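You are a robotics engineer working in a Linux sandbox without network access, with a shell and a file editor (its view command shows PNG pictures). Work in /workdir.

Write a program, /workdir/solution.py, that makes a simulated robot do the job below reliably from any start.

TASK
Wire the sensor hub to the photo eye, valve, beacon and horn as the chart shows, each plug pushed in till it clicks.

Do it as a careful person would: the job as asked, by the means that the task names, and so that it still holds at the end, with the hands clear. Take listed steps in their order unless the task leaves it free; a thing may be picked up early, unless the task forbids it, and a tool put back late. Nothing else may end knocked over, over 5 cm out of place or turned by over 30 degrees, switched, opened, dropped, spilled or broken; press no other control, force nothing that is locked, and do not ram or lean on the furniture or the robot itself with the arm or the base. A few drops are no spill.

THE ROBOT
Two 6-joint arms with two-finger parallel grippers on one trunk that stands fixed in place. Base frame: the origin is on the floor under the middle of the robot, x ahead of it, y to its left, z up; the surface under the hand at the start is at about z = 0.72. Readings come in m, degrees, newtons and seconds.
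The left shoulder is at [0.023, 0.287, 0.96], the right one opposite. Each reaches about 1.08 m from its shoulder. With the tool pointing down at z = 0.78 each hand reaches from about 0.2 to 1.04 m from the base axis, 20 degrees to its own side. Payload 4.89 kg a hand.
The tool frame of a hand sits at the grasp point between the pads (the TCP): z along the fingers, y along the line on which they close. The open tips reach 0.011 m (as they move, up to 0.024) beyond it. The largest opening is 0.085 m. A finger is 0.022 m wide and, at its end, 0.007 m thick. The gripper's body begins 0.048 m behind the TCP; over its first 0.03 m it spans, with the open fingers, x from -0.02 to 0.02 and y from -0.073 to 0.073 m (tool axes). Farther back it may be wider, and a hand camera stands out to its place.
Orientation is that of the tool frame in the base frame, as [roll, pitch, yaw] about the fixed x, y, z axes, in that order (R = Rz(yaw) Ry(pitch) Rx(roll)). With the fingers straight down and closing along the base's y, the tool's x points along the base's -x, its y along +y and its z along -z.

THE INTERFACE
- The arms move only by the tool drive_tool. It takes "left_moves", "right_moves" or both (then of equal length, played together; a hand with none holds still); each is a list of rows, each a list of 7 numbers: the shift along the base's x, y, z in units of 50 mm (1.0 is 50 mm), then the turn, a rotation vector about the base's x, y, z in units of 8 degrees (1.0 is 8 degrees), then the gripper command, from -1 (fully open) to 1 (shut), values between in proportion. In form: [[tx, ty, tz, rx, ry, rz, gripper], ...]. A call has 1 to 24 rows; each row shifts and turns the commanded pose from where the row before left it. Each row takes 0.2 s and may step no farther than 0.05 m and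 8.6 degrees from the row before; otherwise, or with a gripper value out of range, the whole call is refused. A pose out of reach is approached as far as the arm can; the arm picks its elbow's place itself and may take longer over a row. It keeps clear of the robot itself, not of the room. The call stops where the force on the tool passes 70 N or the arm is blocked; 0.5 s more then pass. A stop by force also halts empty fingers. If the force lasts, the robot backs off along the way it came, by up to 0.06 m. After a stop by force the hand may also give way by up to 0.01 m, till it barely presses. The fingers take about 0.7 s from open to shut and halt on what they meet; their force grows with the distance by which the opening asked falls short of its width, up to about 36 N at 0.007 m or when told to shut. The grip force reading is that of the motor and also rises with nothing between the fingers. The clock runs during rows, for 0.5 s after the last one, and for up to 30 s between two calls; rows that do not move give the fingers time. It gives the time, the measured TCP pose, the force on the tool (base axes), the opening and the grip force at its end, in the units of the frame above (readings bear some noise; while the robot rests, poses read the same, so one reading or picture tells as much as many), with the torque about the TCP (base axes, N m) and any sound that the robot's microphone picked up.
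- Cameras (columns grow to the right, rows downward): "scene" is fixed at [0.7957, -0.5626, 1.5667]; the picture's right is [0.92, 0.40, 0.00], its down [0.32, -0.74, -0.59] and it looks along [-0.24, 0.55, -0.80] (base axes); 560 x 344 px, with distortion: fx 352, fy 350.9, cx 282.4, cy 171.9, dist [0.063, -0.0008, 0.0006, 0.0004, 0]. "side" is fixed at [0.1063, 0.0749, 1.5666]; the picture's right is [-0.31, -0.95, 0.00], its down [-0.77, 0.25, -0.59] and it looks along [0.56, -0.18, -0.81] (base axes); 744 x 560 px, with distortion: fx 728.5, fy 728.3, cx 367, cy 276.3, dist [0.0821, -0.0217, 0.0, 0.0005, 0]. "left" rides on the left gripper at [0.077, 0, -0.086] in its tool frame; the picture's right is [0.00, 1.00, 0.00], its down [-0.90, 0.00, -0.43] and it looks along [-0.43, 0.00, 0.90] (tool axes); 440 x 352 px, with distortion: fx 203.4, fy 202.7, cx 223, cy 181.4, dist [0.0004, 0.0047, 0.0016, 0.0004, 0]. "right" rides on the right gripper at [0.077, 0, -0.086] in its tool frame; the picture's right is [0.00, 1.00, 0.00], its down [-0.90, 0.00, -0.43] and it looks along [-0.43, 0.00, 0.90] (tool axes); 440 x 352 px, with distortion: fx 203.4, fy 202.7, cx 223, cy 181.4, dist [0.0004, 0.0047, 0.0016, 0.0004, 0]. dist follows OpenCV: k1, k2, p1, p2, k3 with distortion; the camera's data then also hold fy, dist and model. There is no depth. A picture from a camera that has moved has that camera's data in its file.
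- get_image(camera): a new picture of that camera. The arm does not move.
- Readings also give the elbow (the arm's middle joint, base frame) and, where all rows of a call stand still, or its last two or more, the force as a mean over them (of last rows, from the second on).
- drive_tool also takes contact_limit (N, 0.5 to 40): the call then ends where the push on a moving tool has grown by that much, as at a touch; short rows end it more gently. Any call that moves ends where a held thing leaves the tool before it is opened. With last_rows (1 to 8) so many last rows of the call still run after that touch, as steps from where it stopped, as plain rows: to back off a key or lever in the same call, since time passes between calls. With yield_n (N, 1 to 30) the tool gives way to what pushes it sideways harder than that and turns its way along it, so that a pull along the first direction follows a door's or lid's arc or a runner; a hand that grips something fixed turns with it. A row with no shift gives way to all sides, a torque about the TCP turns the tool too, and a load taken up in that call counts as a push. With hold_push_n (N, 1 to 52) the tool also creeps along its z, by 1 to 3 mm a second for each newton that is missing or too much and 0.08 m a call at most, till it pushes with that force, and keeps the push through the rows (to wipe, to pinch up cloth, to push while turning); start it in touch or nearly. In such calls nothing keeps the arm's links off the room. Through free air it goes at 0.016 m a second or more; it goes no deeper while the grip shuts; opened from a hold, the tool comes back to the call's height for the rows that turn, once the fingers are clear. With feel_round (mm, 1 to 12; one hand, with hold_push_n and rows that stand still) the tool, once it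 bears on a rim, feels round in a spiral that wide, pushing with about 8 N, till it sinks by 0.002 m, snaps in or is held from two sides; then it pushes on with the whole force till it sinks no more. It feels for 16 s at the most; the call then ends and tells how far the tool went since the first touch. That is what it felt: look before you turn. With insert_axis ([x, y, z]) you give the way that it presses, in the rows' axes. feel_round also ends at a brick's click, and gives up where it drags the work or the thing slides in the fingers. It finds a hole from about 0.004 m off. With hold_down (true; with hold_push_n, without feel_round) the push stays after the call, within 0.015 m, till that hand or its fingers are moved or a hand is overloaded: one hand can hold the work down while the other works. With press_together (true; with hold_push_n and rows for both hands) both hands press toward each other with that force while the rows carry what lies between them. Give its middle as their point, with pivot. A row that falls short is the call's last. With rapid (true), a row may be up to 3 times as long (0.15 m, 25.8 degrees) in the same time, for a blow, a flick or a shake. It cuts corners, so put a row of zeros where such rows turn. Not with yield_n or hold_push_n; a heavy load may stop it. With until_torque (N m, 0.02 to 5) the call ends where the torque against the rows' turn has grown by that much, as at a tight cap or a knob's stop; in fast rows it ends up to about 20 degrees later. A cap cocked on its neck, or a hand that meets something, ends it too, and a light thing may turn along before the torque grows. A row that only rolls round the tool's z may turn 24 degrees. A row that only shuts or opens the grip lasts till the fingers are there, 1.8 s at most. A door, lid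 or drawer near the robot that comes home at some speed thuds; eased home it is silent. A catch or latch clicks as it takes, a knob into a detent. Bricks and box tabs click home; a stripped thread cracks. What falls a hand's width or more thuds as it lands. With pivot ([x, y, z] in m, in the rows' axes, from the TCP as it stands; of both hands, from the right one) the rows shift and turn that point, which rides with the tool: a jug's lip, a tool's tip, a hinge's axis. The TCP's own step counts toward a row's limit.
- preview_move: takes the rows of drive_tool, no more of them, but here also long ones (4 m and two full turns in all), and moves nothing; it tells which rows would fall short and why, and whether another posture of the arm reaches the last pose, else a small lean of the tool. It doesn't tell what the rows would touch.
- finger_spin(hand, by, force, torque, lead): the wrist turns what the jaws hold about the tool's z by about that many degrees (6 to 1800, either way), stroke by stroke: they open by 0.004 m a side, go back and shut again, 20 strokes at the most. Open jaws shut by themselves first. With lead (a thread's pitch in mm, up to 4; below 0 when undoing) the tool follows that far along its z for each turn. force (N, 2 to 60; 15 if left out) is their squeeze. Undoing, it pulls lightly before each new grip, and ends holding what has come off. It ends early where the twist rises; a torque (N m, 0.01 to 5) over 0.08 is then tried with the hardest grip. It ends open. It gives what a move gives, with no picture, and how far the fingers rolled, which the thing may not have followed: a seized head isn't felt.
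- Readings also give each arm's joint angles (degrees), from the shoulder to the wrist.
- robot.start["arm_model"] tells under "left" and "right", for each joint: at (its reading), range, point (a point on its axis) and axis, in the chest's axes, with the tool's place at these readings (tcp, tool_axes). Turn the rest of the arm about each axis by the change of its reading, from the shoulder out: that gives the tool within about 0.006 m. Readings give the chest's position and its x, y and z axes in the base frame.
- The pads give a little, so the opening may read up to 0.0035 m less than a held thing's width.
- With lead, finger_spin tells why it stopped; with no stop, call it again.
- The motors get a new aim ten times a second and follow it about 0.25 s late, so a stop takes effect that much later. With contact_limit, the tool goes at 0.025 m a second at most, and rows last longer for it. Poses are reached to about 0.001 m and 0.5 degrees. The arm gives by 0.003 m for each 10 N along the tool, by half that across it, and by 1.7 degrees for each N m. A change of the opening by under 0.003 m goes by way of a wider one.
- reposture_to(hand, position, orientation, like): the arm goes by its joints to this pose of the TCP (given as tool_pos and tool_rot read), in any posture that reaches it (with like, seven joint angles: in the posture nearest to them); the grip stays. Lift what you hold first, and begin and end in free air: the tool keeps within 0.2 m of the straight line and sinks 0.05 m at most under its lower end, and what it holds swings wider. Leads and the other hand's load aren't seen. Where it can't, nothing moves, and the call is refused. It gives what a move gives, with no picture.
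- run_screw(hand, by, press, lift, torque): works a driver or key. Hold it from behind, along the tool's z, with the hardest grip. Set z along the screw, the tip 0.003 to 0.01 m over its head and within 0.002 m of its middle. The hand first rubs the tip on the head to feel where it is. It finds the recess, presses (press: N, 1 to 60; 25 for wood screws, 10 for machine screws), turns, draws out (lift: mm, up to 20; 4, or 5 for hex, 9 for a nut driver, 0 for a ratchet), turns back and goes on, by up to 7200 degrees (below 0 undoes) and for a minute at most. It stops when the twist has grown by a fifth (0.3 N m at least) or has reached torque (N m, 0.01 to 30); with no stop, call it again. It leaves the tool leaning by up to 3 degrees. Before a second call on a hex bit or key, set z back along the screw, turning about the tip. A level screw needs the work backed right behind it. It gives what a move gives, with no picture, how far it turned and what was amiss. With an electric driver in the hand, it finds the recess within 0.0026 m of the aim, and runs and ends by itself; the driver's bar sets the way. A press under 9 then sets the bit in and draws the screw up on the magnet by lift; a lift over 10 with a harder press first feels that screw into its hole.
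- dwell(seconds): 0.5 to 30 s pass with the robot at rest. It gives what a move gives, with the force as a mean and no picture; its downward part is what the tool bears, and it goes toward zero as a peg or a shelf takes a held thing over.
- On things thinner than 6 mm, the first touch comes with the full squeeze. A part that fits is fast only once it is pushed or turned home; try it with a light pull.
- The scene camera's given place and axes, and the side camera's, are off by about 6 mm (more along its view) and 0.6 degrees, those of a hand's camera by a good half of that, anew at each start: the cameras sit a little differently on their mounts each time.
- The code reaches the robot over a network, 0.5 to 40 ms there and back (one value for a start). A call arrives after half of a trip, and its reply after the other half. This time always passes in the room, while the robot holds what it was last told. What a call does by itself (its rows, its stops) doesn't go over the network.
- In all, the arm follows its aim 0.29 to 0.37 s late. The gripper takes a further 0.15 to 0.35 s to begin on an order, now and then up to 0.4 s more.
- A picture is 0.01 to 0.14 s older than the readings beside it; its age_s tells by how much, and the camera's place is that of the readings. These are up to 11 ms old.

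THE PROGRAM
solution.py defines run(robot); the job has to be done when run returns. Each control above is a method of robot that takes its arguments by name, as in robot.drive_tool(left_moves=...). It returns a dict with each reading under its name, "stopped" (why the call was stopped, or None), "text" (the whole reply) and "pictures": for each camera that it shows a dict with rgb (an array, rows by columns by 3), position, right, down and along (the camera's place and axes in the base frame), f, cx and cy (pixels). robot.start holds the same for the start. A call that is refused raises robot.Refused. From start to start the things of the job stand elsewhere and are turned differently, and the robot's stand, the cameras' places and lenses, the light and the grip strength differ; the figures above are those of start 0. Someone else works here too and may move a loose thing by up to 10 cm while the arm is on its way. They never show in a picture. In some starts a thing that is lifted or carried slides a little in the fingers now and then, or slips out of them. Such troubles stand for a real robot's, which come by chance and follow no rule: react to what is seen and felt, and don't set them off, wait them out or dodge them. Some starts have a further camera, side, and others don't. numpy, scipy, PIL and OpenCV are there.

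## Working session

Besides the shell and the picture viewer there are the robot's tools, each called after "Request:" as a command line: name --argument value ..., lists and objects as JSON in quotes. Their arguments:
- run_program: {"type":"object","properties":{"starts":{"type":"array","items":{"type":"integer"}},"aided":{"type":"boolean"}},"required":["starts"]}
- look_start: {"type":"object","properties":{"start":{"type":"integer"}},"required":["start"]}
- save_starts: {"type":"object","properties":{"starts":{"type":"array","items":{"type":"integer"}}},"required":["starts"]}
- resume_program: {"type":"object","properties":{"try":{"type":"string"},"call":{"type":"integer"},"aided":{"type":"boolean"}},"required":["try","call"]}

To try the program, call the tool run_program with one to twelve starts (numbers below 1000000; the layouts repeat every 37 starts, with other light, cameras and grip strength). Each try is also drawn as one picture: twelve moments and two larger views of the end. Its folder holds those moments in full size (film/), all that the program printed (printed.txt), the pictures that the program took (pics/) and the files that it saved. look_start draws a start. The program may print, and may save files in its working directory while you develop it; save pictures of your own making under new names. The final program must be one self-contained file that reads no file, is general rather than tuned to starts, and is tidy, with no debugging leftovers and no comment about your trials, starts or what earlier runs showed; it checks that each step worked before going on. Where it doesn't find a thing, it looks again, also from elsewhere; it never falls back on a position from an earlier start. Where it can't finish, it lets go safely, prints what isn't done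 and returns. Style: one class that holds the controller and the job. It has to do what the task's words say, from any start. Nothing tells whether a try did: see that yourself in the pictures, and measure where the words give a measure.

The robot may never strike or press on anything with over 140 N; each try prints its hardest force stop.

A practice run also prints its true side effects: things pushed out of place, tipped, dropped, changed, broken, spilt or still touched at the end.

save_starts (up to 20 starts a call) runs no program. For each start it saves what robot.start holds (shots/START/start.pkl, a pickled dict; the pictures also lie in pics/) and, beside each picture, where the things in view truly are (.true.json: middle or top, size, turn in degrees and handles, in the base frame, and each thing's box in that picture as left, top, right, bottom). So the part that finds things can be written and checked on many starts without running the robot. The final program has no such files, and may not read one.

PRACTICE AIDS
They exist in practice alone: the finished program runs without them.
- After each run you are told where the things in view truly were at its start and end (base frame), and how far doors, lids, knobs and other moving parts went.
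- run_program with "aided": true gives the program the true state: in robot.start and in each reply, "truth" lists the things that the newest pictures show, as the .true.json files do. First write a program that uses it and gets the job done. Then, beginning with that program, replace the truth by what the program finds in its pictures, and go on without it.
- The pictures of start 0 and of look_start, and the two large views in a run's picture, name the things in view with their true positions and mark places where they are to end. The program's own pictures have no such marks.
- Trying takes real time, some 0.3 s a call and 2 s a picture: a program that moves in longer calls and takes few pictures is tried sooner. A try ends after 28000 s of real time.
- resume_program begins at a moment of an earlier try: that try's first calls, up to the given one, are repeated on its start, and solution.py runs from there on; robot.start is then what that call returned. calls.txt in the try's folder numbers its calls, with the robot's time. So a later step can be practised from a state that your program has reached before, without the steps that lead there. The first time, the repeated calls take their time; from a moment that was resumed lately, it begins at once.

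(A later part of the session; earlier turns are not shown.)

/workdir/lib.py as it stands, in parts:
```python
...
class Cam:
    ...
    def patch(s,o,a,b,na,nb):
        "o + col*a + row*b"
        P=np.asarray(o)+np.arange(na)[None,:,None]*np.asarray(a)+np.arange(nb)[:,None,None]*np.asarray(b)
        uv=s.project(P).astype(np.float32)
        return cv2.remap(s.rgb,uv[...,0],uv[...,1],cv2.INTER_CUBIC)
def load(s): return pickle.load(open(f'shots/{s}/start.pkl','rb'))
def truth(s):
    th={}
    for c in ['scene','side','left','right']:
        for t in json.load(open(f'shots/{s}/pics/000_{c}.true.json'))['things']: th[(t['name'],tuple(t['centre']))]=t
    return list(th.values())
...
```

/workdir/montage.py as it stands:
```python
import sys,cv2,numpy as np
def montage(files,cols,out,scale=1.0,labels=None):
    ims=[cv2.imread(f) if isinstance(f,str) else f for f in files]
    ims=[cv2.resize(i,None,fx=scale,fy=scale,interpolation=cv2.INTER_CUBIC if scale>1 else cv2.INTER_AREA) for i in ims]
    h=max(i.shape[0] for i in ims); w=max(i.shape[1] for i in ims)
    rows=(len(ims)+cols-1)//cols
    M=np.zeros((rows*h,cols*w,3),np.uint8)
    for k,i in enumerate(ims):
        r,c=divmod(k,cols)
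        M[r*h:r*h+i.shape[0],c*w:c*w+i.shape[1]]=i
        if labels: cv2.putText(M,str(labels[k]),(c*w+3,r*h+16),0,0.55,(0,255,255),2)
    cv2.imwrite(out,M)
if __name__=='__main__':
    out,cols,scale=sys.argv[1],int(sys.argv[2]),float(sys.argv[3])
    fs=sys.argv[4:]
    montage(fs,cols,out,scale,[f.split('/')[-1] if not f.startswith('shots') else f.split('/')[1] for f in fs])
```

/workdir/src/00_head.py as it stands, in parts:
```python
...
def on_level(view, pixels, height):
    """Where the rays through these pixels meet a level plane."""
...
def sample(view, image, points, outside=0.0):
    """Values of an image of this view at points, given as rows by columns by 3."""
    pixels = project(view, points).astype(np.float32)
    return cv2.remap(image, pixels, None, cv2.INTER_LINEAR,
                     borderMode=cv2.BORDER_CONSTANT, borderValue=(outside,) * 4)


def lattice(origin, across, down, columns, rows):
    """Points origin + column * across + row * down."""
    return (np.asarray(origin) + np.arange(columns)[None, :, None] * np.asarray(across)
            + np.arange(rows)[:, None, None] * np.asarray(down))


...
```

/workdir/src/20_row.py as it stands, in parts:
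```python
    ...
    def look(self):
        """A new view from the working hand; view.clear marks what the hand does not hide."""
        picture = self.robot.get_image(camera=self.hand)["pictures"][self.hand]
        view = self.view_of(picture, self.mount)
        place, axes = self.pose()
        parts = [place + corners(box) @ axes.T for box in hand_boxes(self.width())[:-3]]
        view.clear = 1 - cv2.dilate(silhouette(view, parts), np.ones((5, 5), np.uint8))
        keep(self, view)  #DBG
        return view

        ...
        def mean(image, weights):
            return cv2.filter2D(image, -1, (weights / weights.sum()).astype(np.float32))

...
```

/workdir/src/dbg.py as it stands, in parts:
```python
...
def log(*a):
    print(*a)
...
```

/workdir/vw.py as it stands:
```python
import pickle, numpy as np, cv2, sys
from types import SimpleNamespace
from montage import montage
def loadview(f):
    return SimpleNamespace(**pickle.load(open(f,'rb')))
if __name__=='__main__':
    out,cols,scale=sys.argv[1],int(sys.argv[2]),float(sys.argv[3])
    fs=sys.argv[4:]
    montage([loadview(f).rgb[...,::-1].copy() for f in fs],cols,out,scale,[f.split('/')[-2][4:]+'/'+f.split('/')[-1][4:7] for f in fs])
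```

View /workdir/v/a.png

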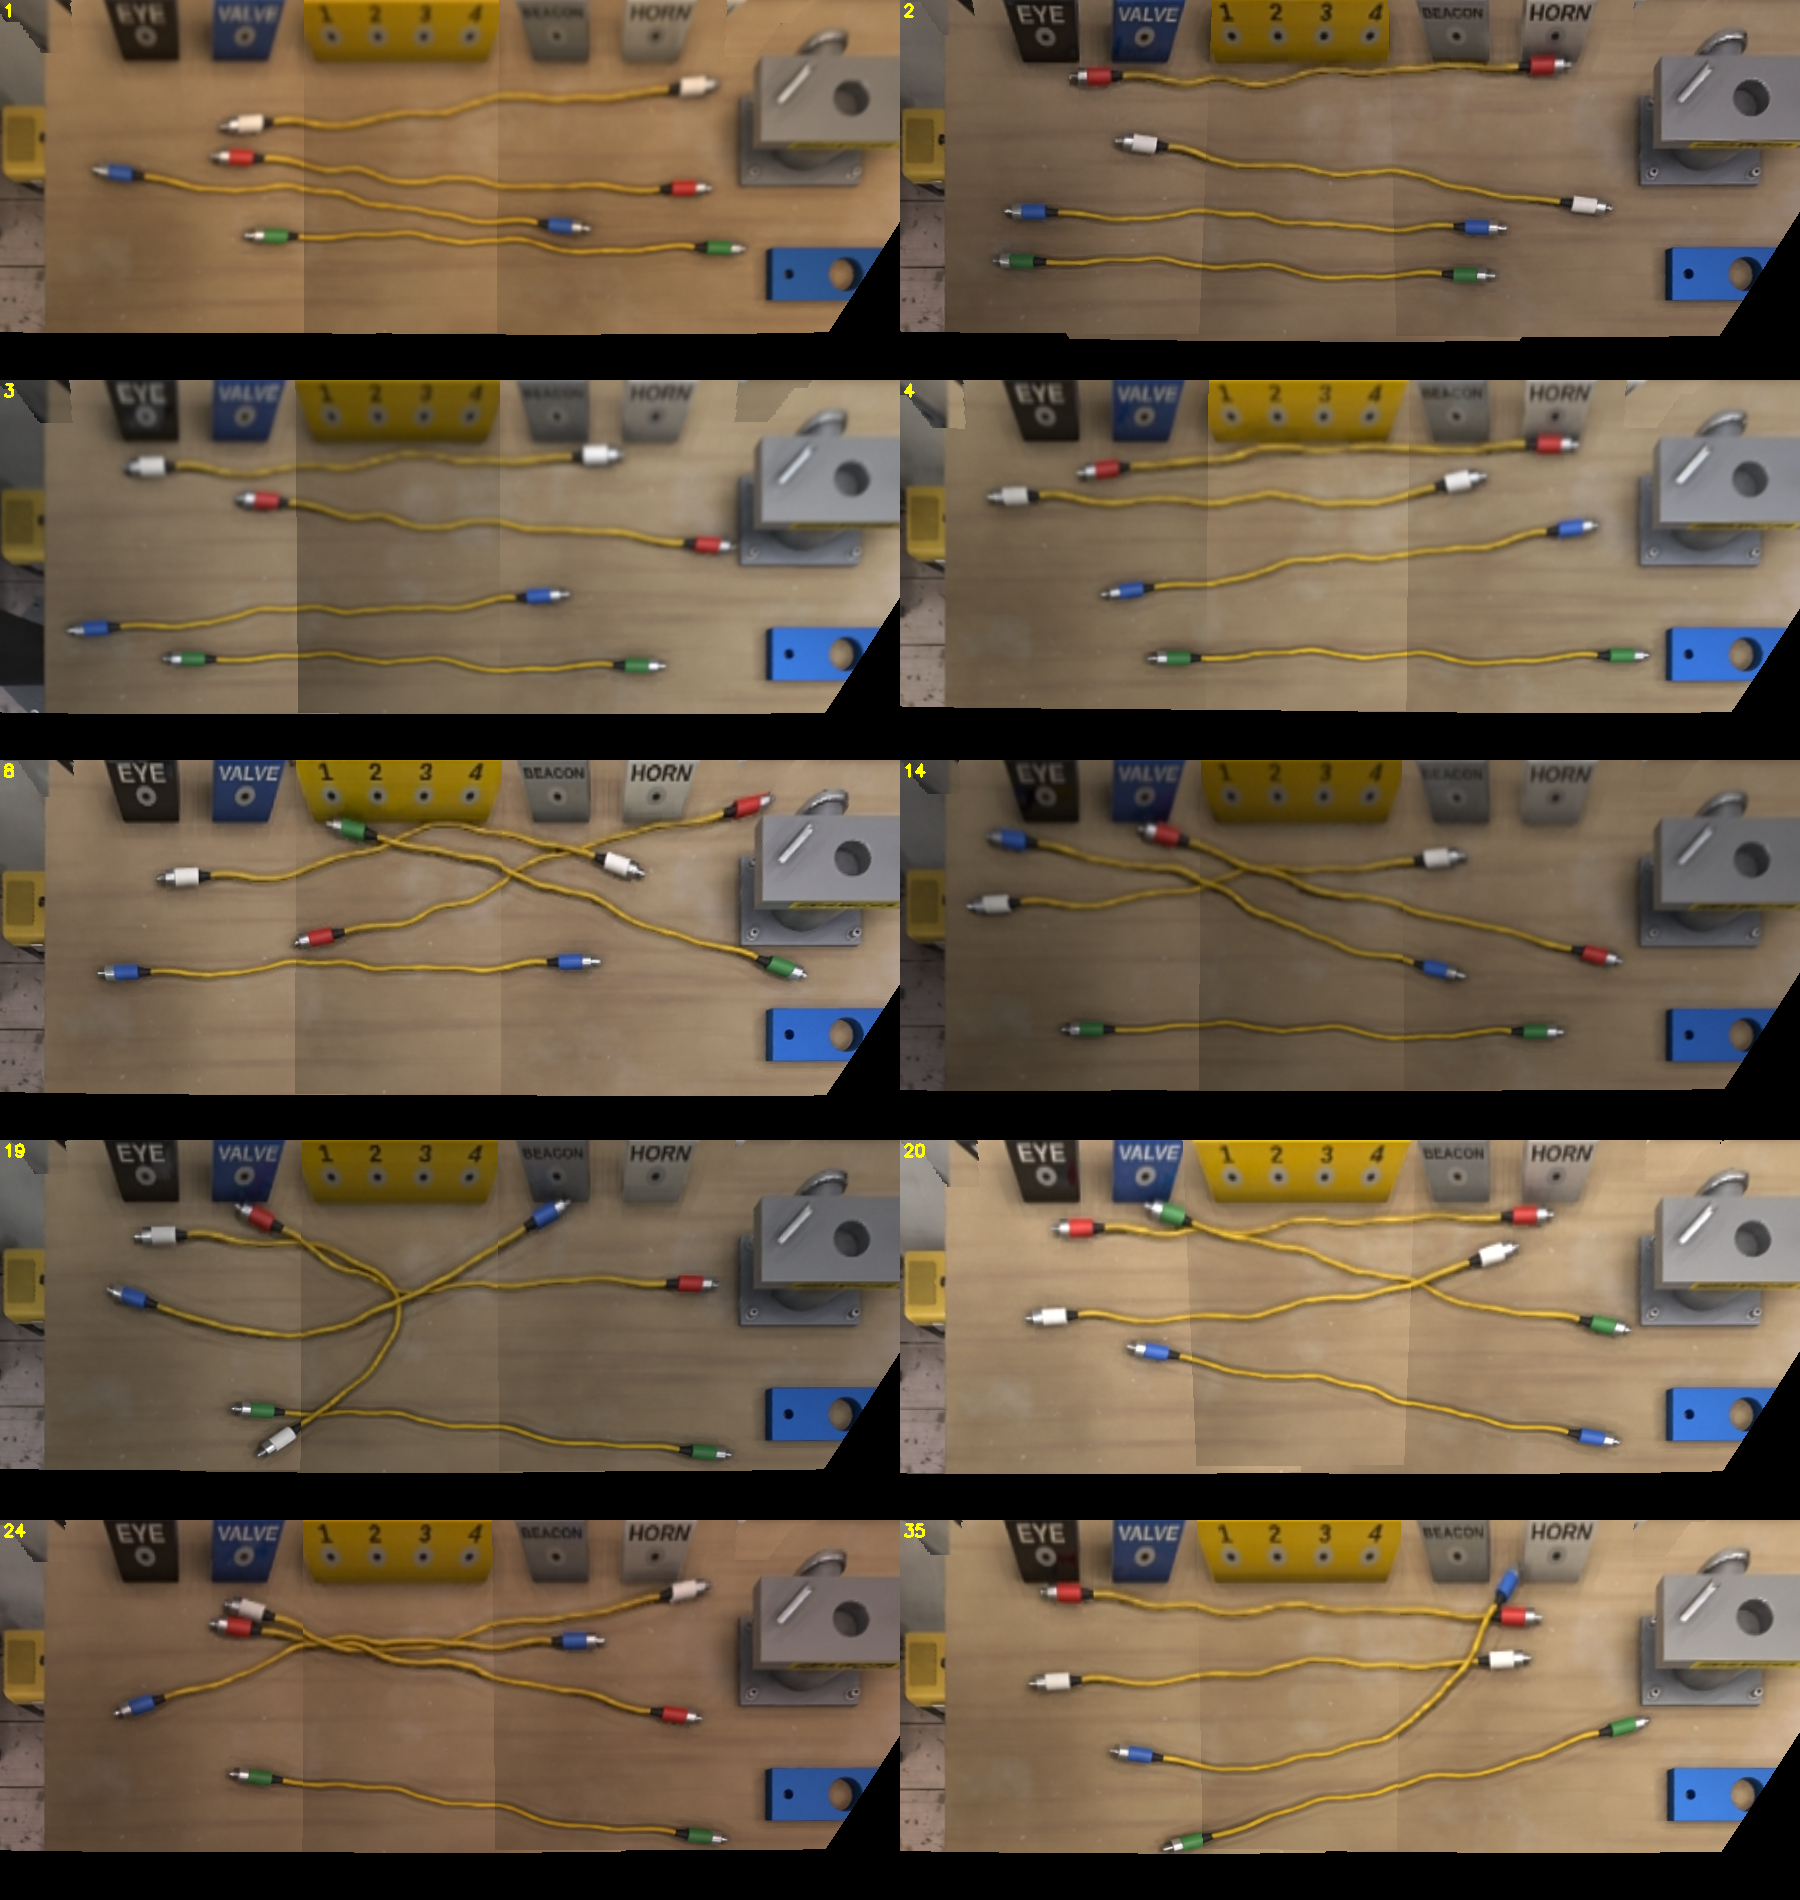

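```bash
cd /workdir && python - <<'EOF'
import numpy as np, cv2
exec(open('src/00_head.py').read())
from vw import loadview
from lib import truth
np.set_printoptions(precision=2,suppress=True,linewidth=200)
for t in truth(1): print(t['name'],t['centre'],t.get('size'))
S=[1,2,3,4,8,14,19,20,24,35]
for s in S:
    vs=[loadview(f'runs/008_start{s}/view{k:03d}.pkl') for k in (7,8,9)]
    st=vs[0].state
    v=vs[1]
    pts=lattice([-0.3,-0.28,0],[0.004,0,0],[0,0.004,0],150,68)
    out={}
    tabs=[]
    for v in vs:
        im=sample(v,v.rgb.astype(np.float32),pts); ok=sample(v,v.clear.astype(np.float32),pts)>0.99
        v.table=np.median(im[ok],axis=0); tabs.append(v.table)
    for t in truth(s):
        if 'plug' not in t['name']: continue
        p=(np.array(t['centre'])-st['origin'])@st['axes']
        v=vs[0] if p[0]<0 else vs[2]
        c=sample(v,cv2.blur(v.rgb.astype(np.float32),(3,3)),p[None,None])[0,0]
        l=np.log((c+4)/(v.table+4))
        out.setdefault(t['name'].split()[0],[]).append(np.r_[l[0]-l[1],l[1]-l[2],l.mean()])
    print(s,np.array(tabs).round().tolist())
    print('   ',{k:np.mean(x,axis=0).round(2).tolist() for k,x in sorted(out.items())})
EOF
```

```text
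lead with red plugs [0.782, -0.009, 0.723] None
red plug [0.638, 0.163, 0.727] [0.014, 0.014, 0.054]
red plug [0.934, -0.176, 0.727] [0.014, 0.014, 0.054]
lead with green plugs [0.762, -0.079, 0.723] None
green plug [0.916, -0.242, 0.727] [0.014, 0.014, 0.054]
green plug [0.607, 0.084, 0.727] [0.014, 0.014, 0.054]
lead with white plugs [0.839, 0.035, 0.723] None
white plug [0.668, 0.18, 0.727] [0.014, 0.014, 0.054]
white plug [1.01, -0.111, 0.727] [0.014, 0.014, 0.054]
lead with blue plugs [0.684, 0.06, 0.723] None
blue plug [0.822, -0.117, 0.727] [0.014, 0.014, 0.054]
blue plug [0.544, 0.236, 0.727] [0.014, 0.014, 0.054]
wiring chart [0.955, 0.361, 0.853] [0.42, 0.193, 0.265]
1 [[156.0, 119.0, 79.0], [146.0, 112.0, 74.0], [145.0, 110.0, 73.0]]
    {'blue': [-0.5400000214576721, -0.8399999737739563, -0.17000000178813934], 'green': [-0.6600000262260437, 0.20000000298023224, -0.17000000178813934], 'lead': [0.029999999329447746, 0.4300000071525574, -0.18000000715255737], 'red': [0.7900000214576721, -0.23000000417232513, -0.20000000298023224], 'white': [-0.15000000596046448, -0.25999999046325684, 0.6299999952316284]}
2 [[125.0, 102.0, 79.0], [121.0, 99.0, 77.0], [125.0, 102.0, 80.0]]
    {'blue': [-0.5299999713897705, -0.7900000214576721, -0.1599999964237213], 'green': [-0.6499999761581421, 0.20999999344348907, -0.38999998569488525], 'lead': [0.03999999910593033, 0.5099999904632568, -0.20999999344348907], 'red': [0.7900000214576721, -0.2199999988079071, -0.2199999988079071], 'white': [-0.14000000059604645, -0.2199999988079071, 0.6700000166893005]}
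3 [[141.0, 121.0, 95.0], [114.0, 97.0, 75.0], [139.0, 119.0, 94.0]]
    {'blue': [-0.5199999809265137, -0.7799999713897705, -0.2199999988079071], 'green': [-0.5699999928474426, 0.12999999523162842, -0.20000000298023224], 'lead': [0.019999999552965164, 0.2800000011920929, -0.1899999976158142], 'red': [0.7900000214576721, -0.20999999344348907, -0.23999999463558197], 'white': [-0.14000000059604645, -0.2199999988079071, 0.550000011920929]}
4 [[130.0, 111.0, 85.0], [152.0, 131.0, 101.0], [147.0, 127.0, 99.0]]
    {'blue': [-0.5199999809265137, -0.7799999713897705, -0.05000000074505806], 'green': [-0.6299999952316284, 0.17000000178813934, -0.1599999964237213], 'lead': [0.03999999910593033, 0.36000001430511475, -0.1899999976158142], 'red': [0.8299999833106995, -0.2199999988079071, -0.33000001311302185], 'white': [-0.12999999523162842, -0.2199999988079071, 0.5099999904632568]}
8 [[149.0, 125.0, 98.0], [140.0, 118.0, 93.0], [146.0, 122.0, 97.0]]
    {'blue': [-0.5099999904632568, -0.7799999713897705, -0.1599999964237213], 'green': [-0.6200000047683716, 0.20000000298023224, -0.20999999344348907], 'lead': [0.03999999910593033, 0.25, -0.36000001430511475], 'red': [0.8600000143051147, -0.20000000298023224, -0.25], 'white': [-0.14000000059604645, -0.2199999988079071, 0.6100000143051147]}
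14 [[107.0, 90.0, 68.0], [97.0, 82.0, 63.0], [106.0, 90.0, 69.0]]
    {'blue': [-0.5899999737739563, -0.8500000238418579, -0.1899999976158142], 'green': [-0.6399999856948853, 0.18000000715255737, -0.2800000011920929], 'lead': [0.05000000074505806, 0.5099999904632568, -0.20000000298023224], 'red': [0.7900000214576721, -0.23000000417232513, -0.1899999976158142], 'white': [-0.14000000059604645, -0.23999999463558197, 0.5799999833106995]}
19 [[118.0, 101.0, 79.0], [109.0, 94.0, 74.0], [110.0, 95.0, 74.0]]
    {'blue': [-0.5199999809265137, -0.7900000214576721, -0.1899999976158142], 'green': [-0.6200000047683716, 0.17000000178813934, -0.18000000715255737], 'lead': [0.019999999552965164, 0.11999999731779099, -0.10000000149011612], 'red': [0.8600000143051147, -0.1899999976158142, -0.3799999952316284], 'white': [-0.14000000059604645, -0.23000000417232513, 0.550000011920929]}
20 [[183.0, 153.0, 117.0], [173.0, 145.0, 110.0], [168.0, 141.0, 107.0]]
    {'blue': [-0.47999998927116394, -0.7599999904632568, -0.07000000029802322], 'green': [-0.6399999856948853, 0.20000000298023224, -0.2199999988079071], 'lead': [0.019999999552965164, 0.18000000715255737, -0.14000000059604645], 'red': [0.7900000214576721, -0.20000000298023224, -0.23000000417232513], 'white': [-0.17000000178813934, -0.25, 0.5600000023841858]}
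24 [[125.0, 95.0, 70.0], [124.0, 95.0, 71.0], [120.0, 91.0, 67.0]]
    {'blue': [-0.5099999904632568, -0.800000011920929, -0.09000000357627869], 'green': [-0.6000000238418579, 0.14000000059604645, -0.1599999964237213], 'lead': [0.03999999910593033, 0.3400000035762787, -0.33000001311302185], 'red': [0.7699999809265137, -0.23999999463558197, -0.18000000715255737], 'white': [-0.14000000059604645, -0.23999999463558197, 0.6100000143051147]}
35 [[163.0, 134.0, 97.0], [163.0, 134.0, 98.0], [172.0, 142.0, 105.0]]
    {'blue': [-0.5600000023841858, -0.8100000023841858, -0.10999999940395355], 'green': [-0.6899999976158142, 0.23000000417232513, -0.25], 'lead': [0.029999999329447746, 0.4099999964237213, -0.11999999731779099], 'red': [0.8100000023841858, -0.23000000417232513, -0.20999999344348907], 'white': [-0.1599999964237213, -0.25999999046325684, 0.5699999928474426]}
```

```bash
cd /workdir && python - <<'EOF'
import numpy as np, cv2
from vw import loadview
from montage import montage
ims=[]
for s,k,box in ((20,9,(0,100,180,240)),(20,10,(130,60,310,200)),(20,11,(150,150,330,290)),(2,3,(0,60,180,200))):
    v=loadview(f'runs/008_start{s}/view{k:03d}.pkl'); print(s,k,v.position)
    ims.append(cv2.resize(v.rgb[box[1]:box[3],box[0]:box[2],::-1],None,fx=5,fy=5,interpolation=cv2.INTER_CUBIC))
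montage(ims,2,'v/a.png')
EOF
```

```text
20 9 [ 0.1956398  -0.24235851  0.28515188]
20 10 [ 0.33758622 -0.1761823   0.32528604]
20 11 [ 0.1279174  -0.09603983  0.23117056]
2 3 [ 0.12164106 -0.1492618   0.15377747]
```

View /workdir/v/a.png

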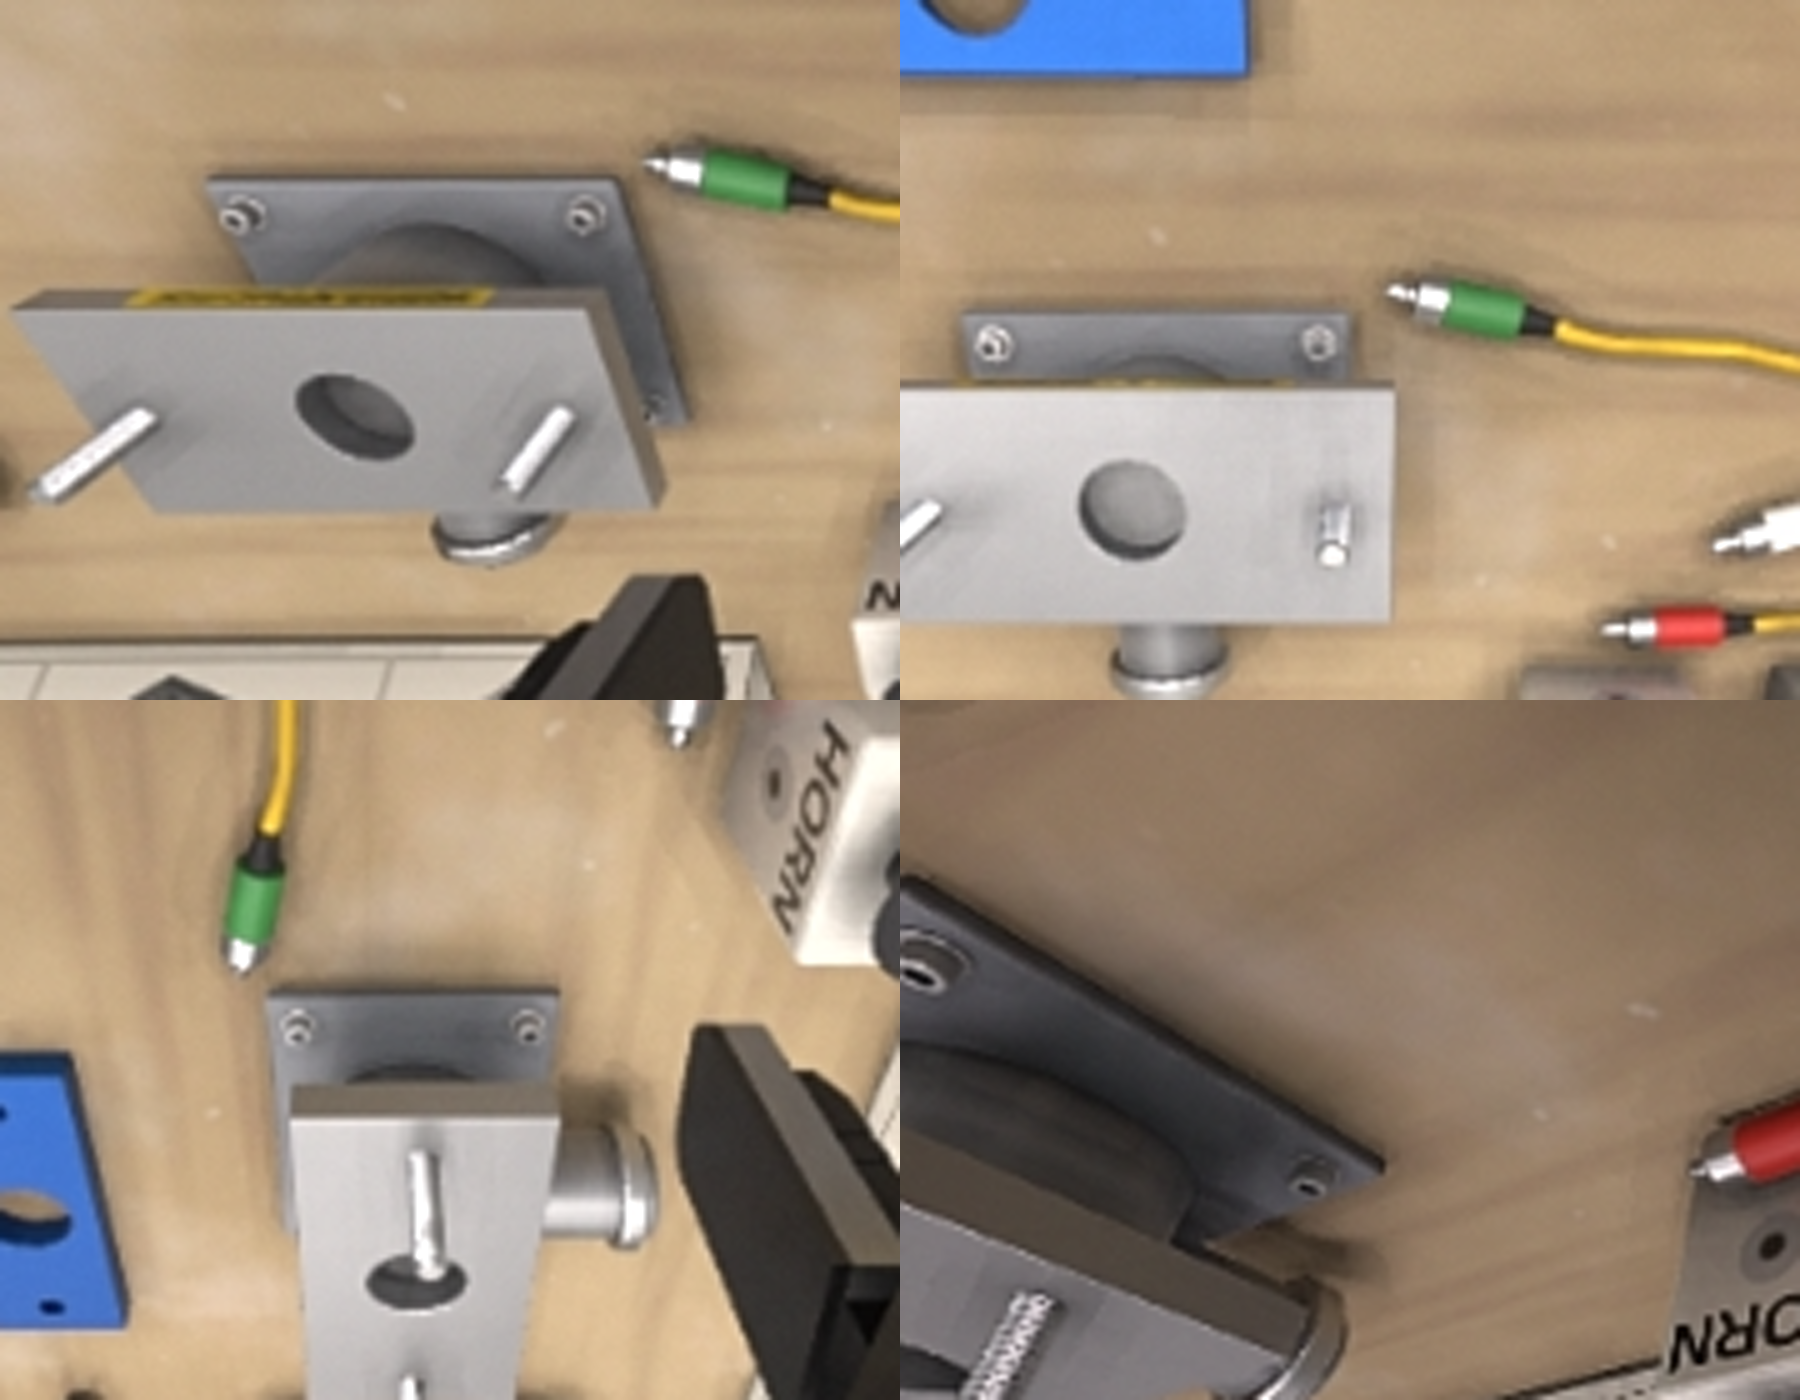

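```bash
cd /workdir && python - <<'EOF'
import numpy as np, cv2
exec(open('src/00_head.py').read())
from vw import loadview
np.set_printoptions(precision=1,suppress=True,linewidth=200)
V={9:(loadview('runs/008_start20/view009.pkl'),(0,100),(0,0)),10:(loadview('runs/008_start20/view010.pkl'),(130,60),(900,0)),11:(loadview('runs/008_start20/view011.pkl'),(150,150),(0,700))}
def tri(d):
    A=np.zeros((3,3));b=np.zeros(3)
    for k,p in d.items():
        v,o,m=V[k]; uv=(np.array(p)-m+0.5)/5-0.5+o
        r=on_level(v,uv,0)-v.position; r/=np.linalg.norm(r); M=np.eye(3)-np.outer(r,r); A+=M;b+=M@v.position
    return np.linalg.solve(A,b)*1000
print('top near-left',tri({9:(587,310),10:(1396,391),11:(292,1118)}))
print('top far-left',tri({9:(652,511),10:(1390,620),11:(558,1117)}))
print('top underside',tri({9:(602,290),11:(293,1086)}))
print('base near-left',tri({9:(615,181),10:(1350,316),11:(268,995)}))
print('base far-left',tri({9:(692,420),11:(560,994)}))
print('base near-right',tri({9:(207,180),10:(963,316)}))
print('stud foot',tri({9:(565,410),10:(1336,505),11:(423,1155)}))
print('stud top',tri({9:(510,485),10:(1333,552),11:(429,1268)}))
print('knob end',tri({9:(497,565),10:(1168,698),11:(657,1185)}))
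v,o,m=V[9]; print('top near-right', on_level(v,(np.array([15,309])+.5)/5-.5+o,0.066)*1000)
print('plate', tri({10:(1248,72),11:(68,1075)}))
EOF
python - <<'EOF'
# is the jig at the same place in every layout? overlay from the fixed cameras
import numpy as np, cv2, pickle, os
os.chdir('/workdir')
from lib import *
from montage import montage
R=pickle.load(open('rows2.pkl','rb')); print(type(R), list(R.items())[0] if isinstance(R,dict) else R[0])
EOF
```

```text
top near-left [ 328.3 -113.3   61.5]
top far-left [329.  -46.4  61.5]
top underside [ 328.6 -113.4   51. ]
base near-left [ 340.8 -123.5    4. ]
base far-left [340.3 -35.7   3.4]
base near-right [ 460.3 -122.9    2.5]
stud foot [344.6 -80.6  59.8]
stud top [344.4 -80.5  92.1]
knob end [401.9  -1.   31.6]
top near-right [ 464.4 -116.3   66. ]
plate [ 368.7 -188.6    9.6]
<class 'dict'> (0, (array([0.7197, 0.0017]), -45))
```

```bash
cd /workdir && python - <<'EOF'
import numpy as np, cv2, pickle, os
from lib import *
from montage import montage
R=pickle.load(open('rows2.pkl','rb'))
ims=[]
for s in range(37):
    d=load(s); o,h=R[s]; h=np.radians(h)
    ex=np.array([np.cos(h),np.sin(h),0]); ey=np.array([-np.sin(h),np.cos(h),0])
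    c=Cam(d['pictures']['scene'])
    O=np.r_[o,0.725]
    ims.append(c.patch(O-0.42*ex+0.08*ey,ex*0.0022,-ey*0.0022,440,200)[...,::-1].copy())
montage(ims,4,'v/a.png',1.0,list(range(37)))
EOF
```

```text
(no output)
```

View /workdir/v/a.png

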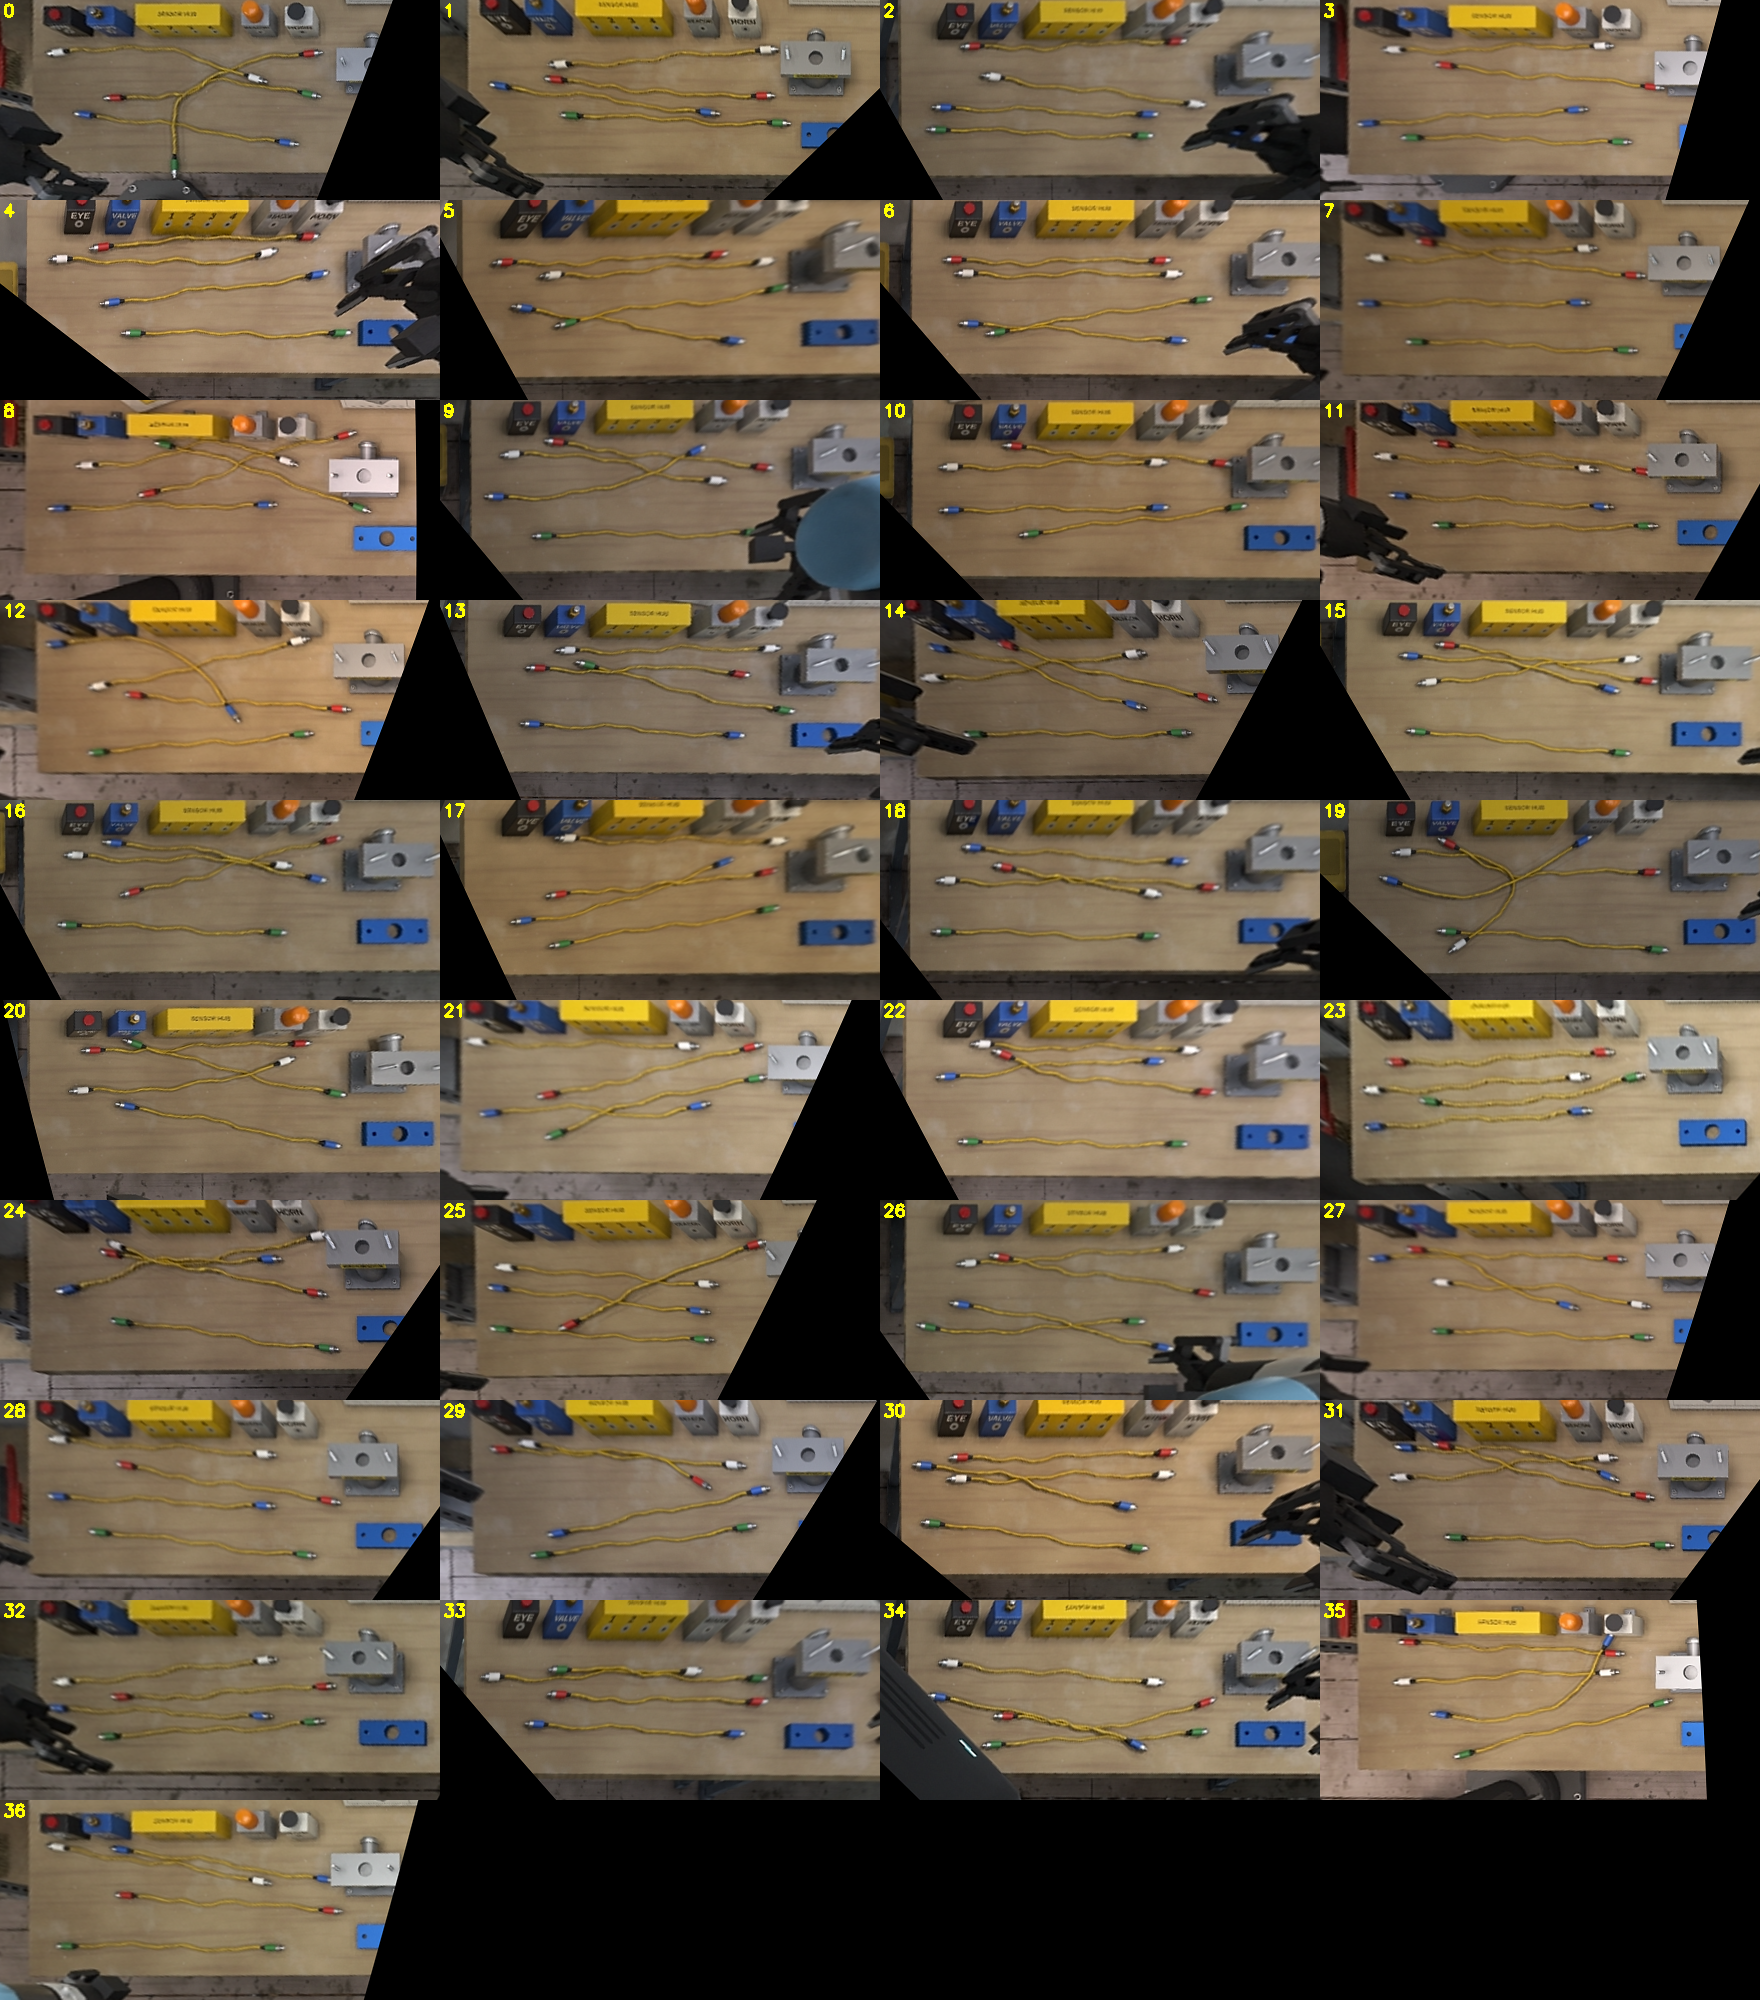

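```bash
cd /workdir && cat > off.py <<'EOF'
"""offline access to the program's class"""
import pickle, numpy as np, cv2, glob, re, builtins
from types import SimpleNamespace
def program(parts=None):
    src=''.join(open(f).read() for f in (parts or sorted(glob.glob('src/[0-9]*.py'))))
    G={'log':lambda *a:None,'keep':lambda *a:None,'note':lambda *a:None}
    exec(compile(src,'prog','exec'),G); return G
def job_at(G,f):
    d=pickle.load(open(f,'rb')); st=d['state']
    s=int(re.search(r'start(\d+)',f).group(1))%37
    start=pickle.load(open(f'shots/{s}/start.pkl','rb'))
    rob=SimpleNamespace(start=start,get_image=lambda camera:{'pictures':{camera:d['picture']}})
    job=G['Wiring'](rob); job.origin=st['origin']; job.axes=st['axes']; job.mount=st['mount']; job.sockets=st['sockets']; job.readings.update(st['readings'])
    if 'wired' in st: job.wired=set(st['wired'])
    return job
def view_at(G,f):
    job=job_at(G,f); return job,job.look()
EOF
python - <<'EOF'
import os; os.chdir('/workdir')
from off import *
from montage import montage
G=program(); ims=[]
for s in (12,31,1,3):
    job,v=view_at(G,f'runs/008_start{s}/view001.pkl')
    im=v.rgb.copy()
    for n,p in job.sockets.items():
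        u=G['project'](v,p); cv2.circle(im,tuple(u.round().astype(int)),2,(255,0,0),-1)
    ims.append(cv2.resize(im[...,::-1],None,fx=2,fy=2,interpolation=cv2.INTER_CUBIC))
montage(ims,2,'v/a.png')
EOF
```

```text
(no output)
```

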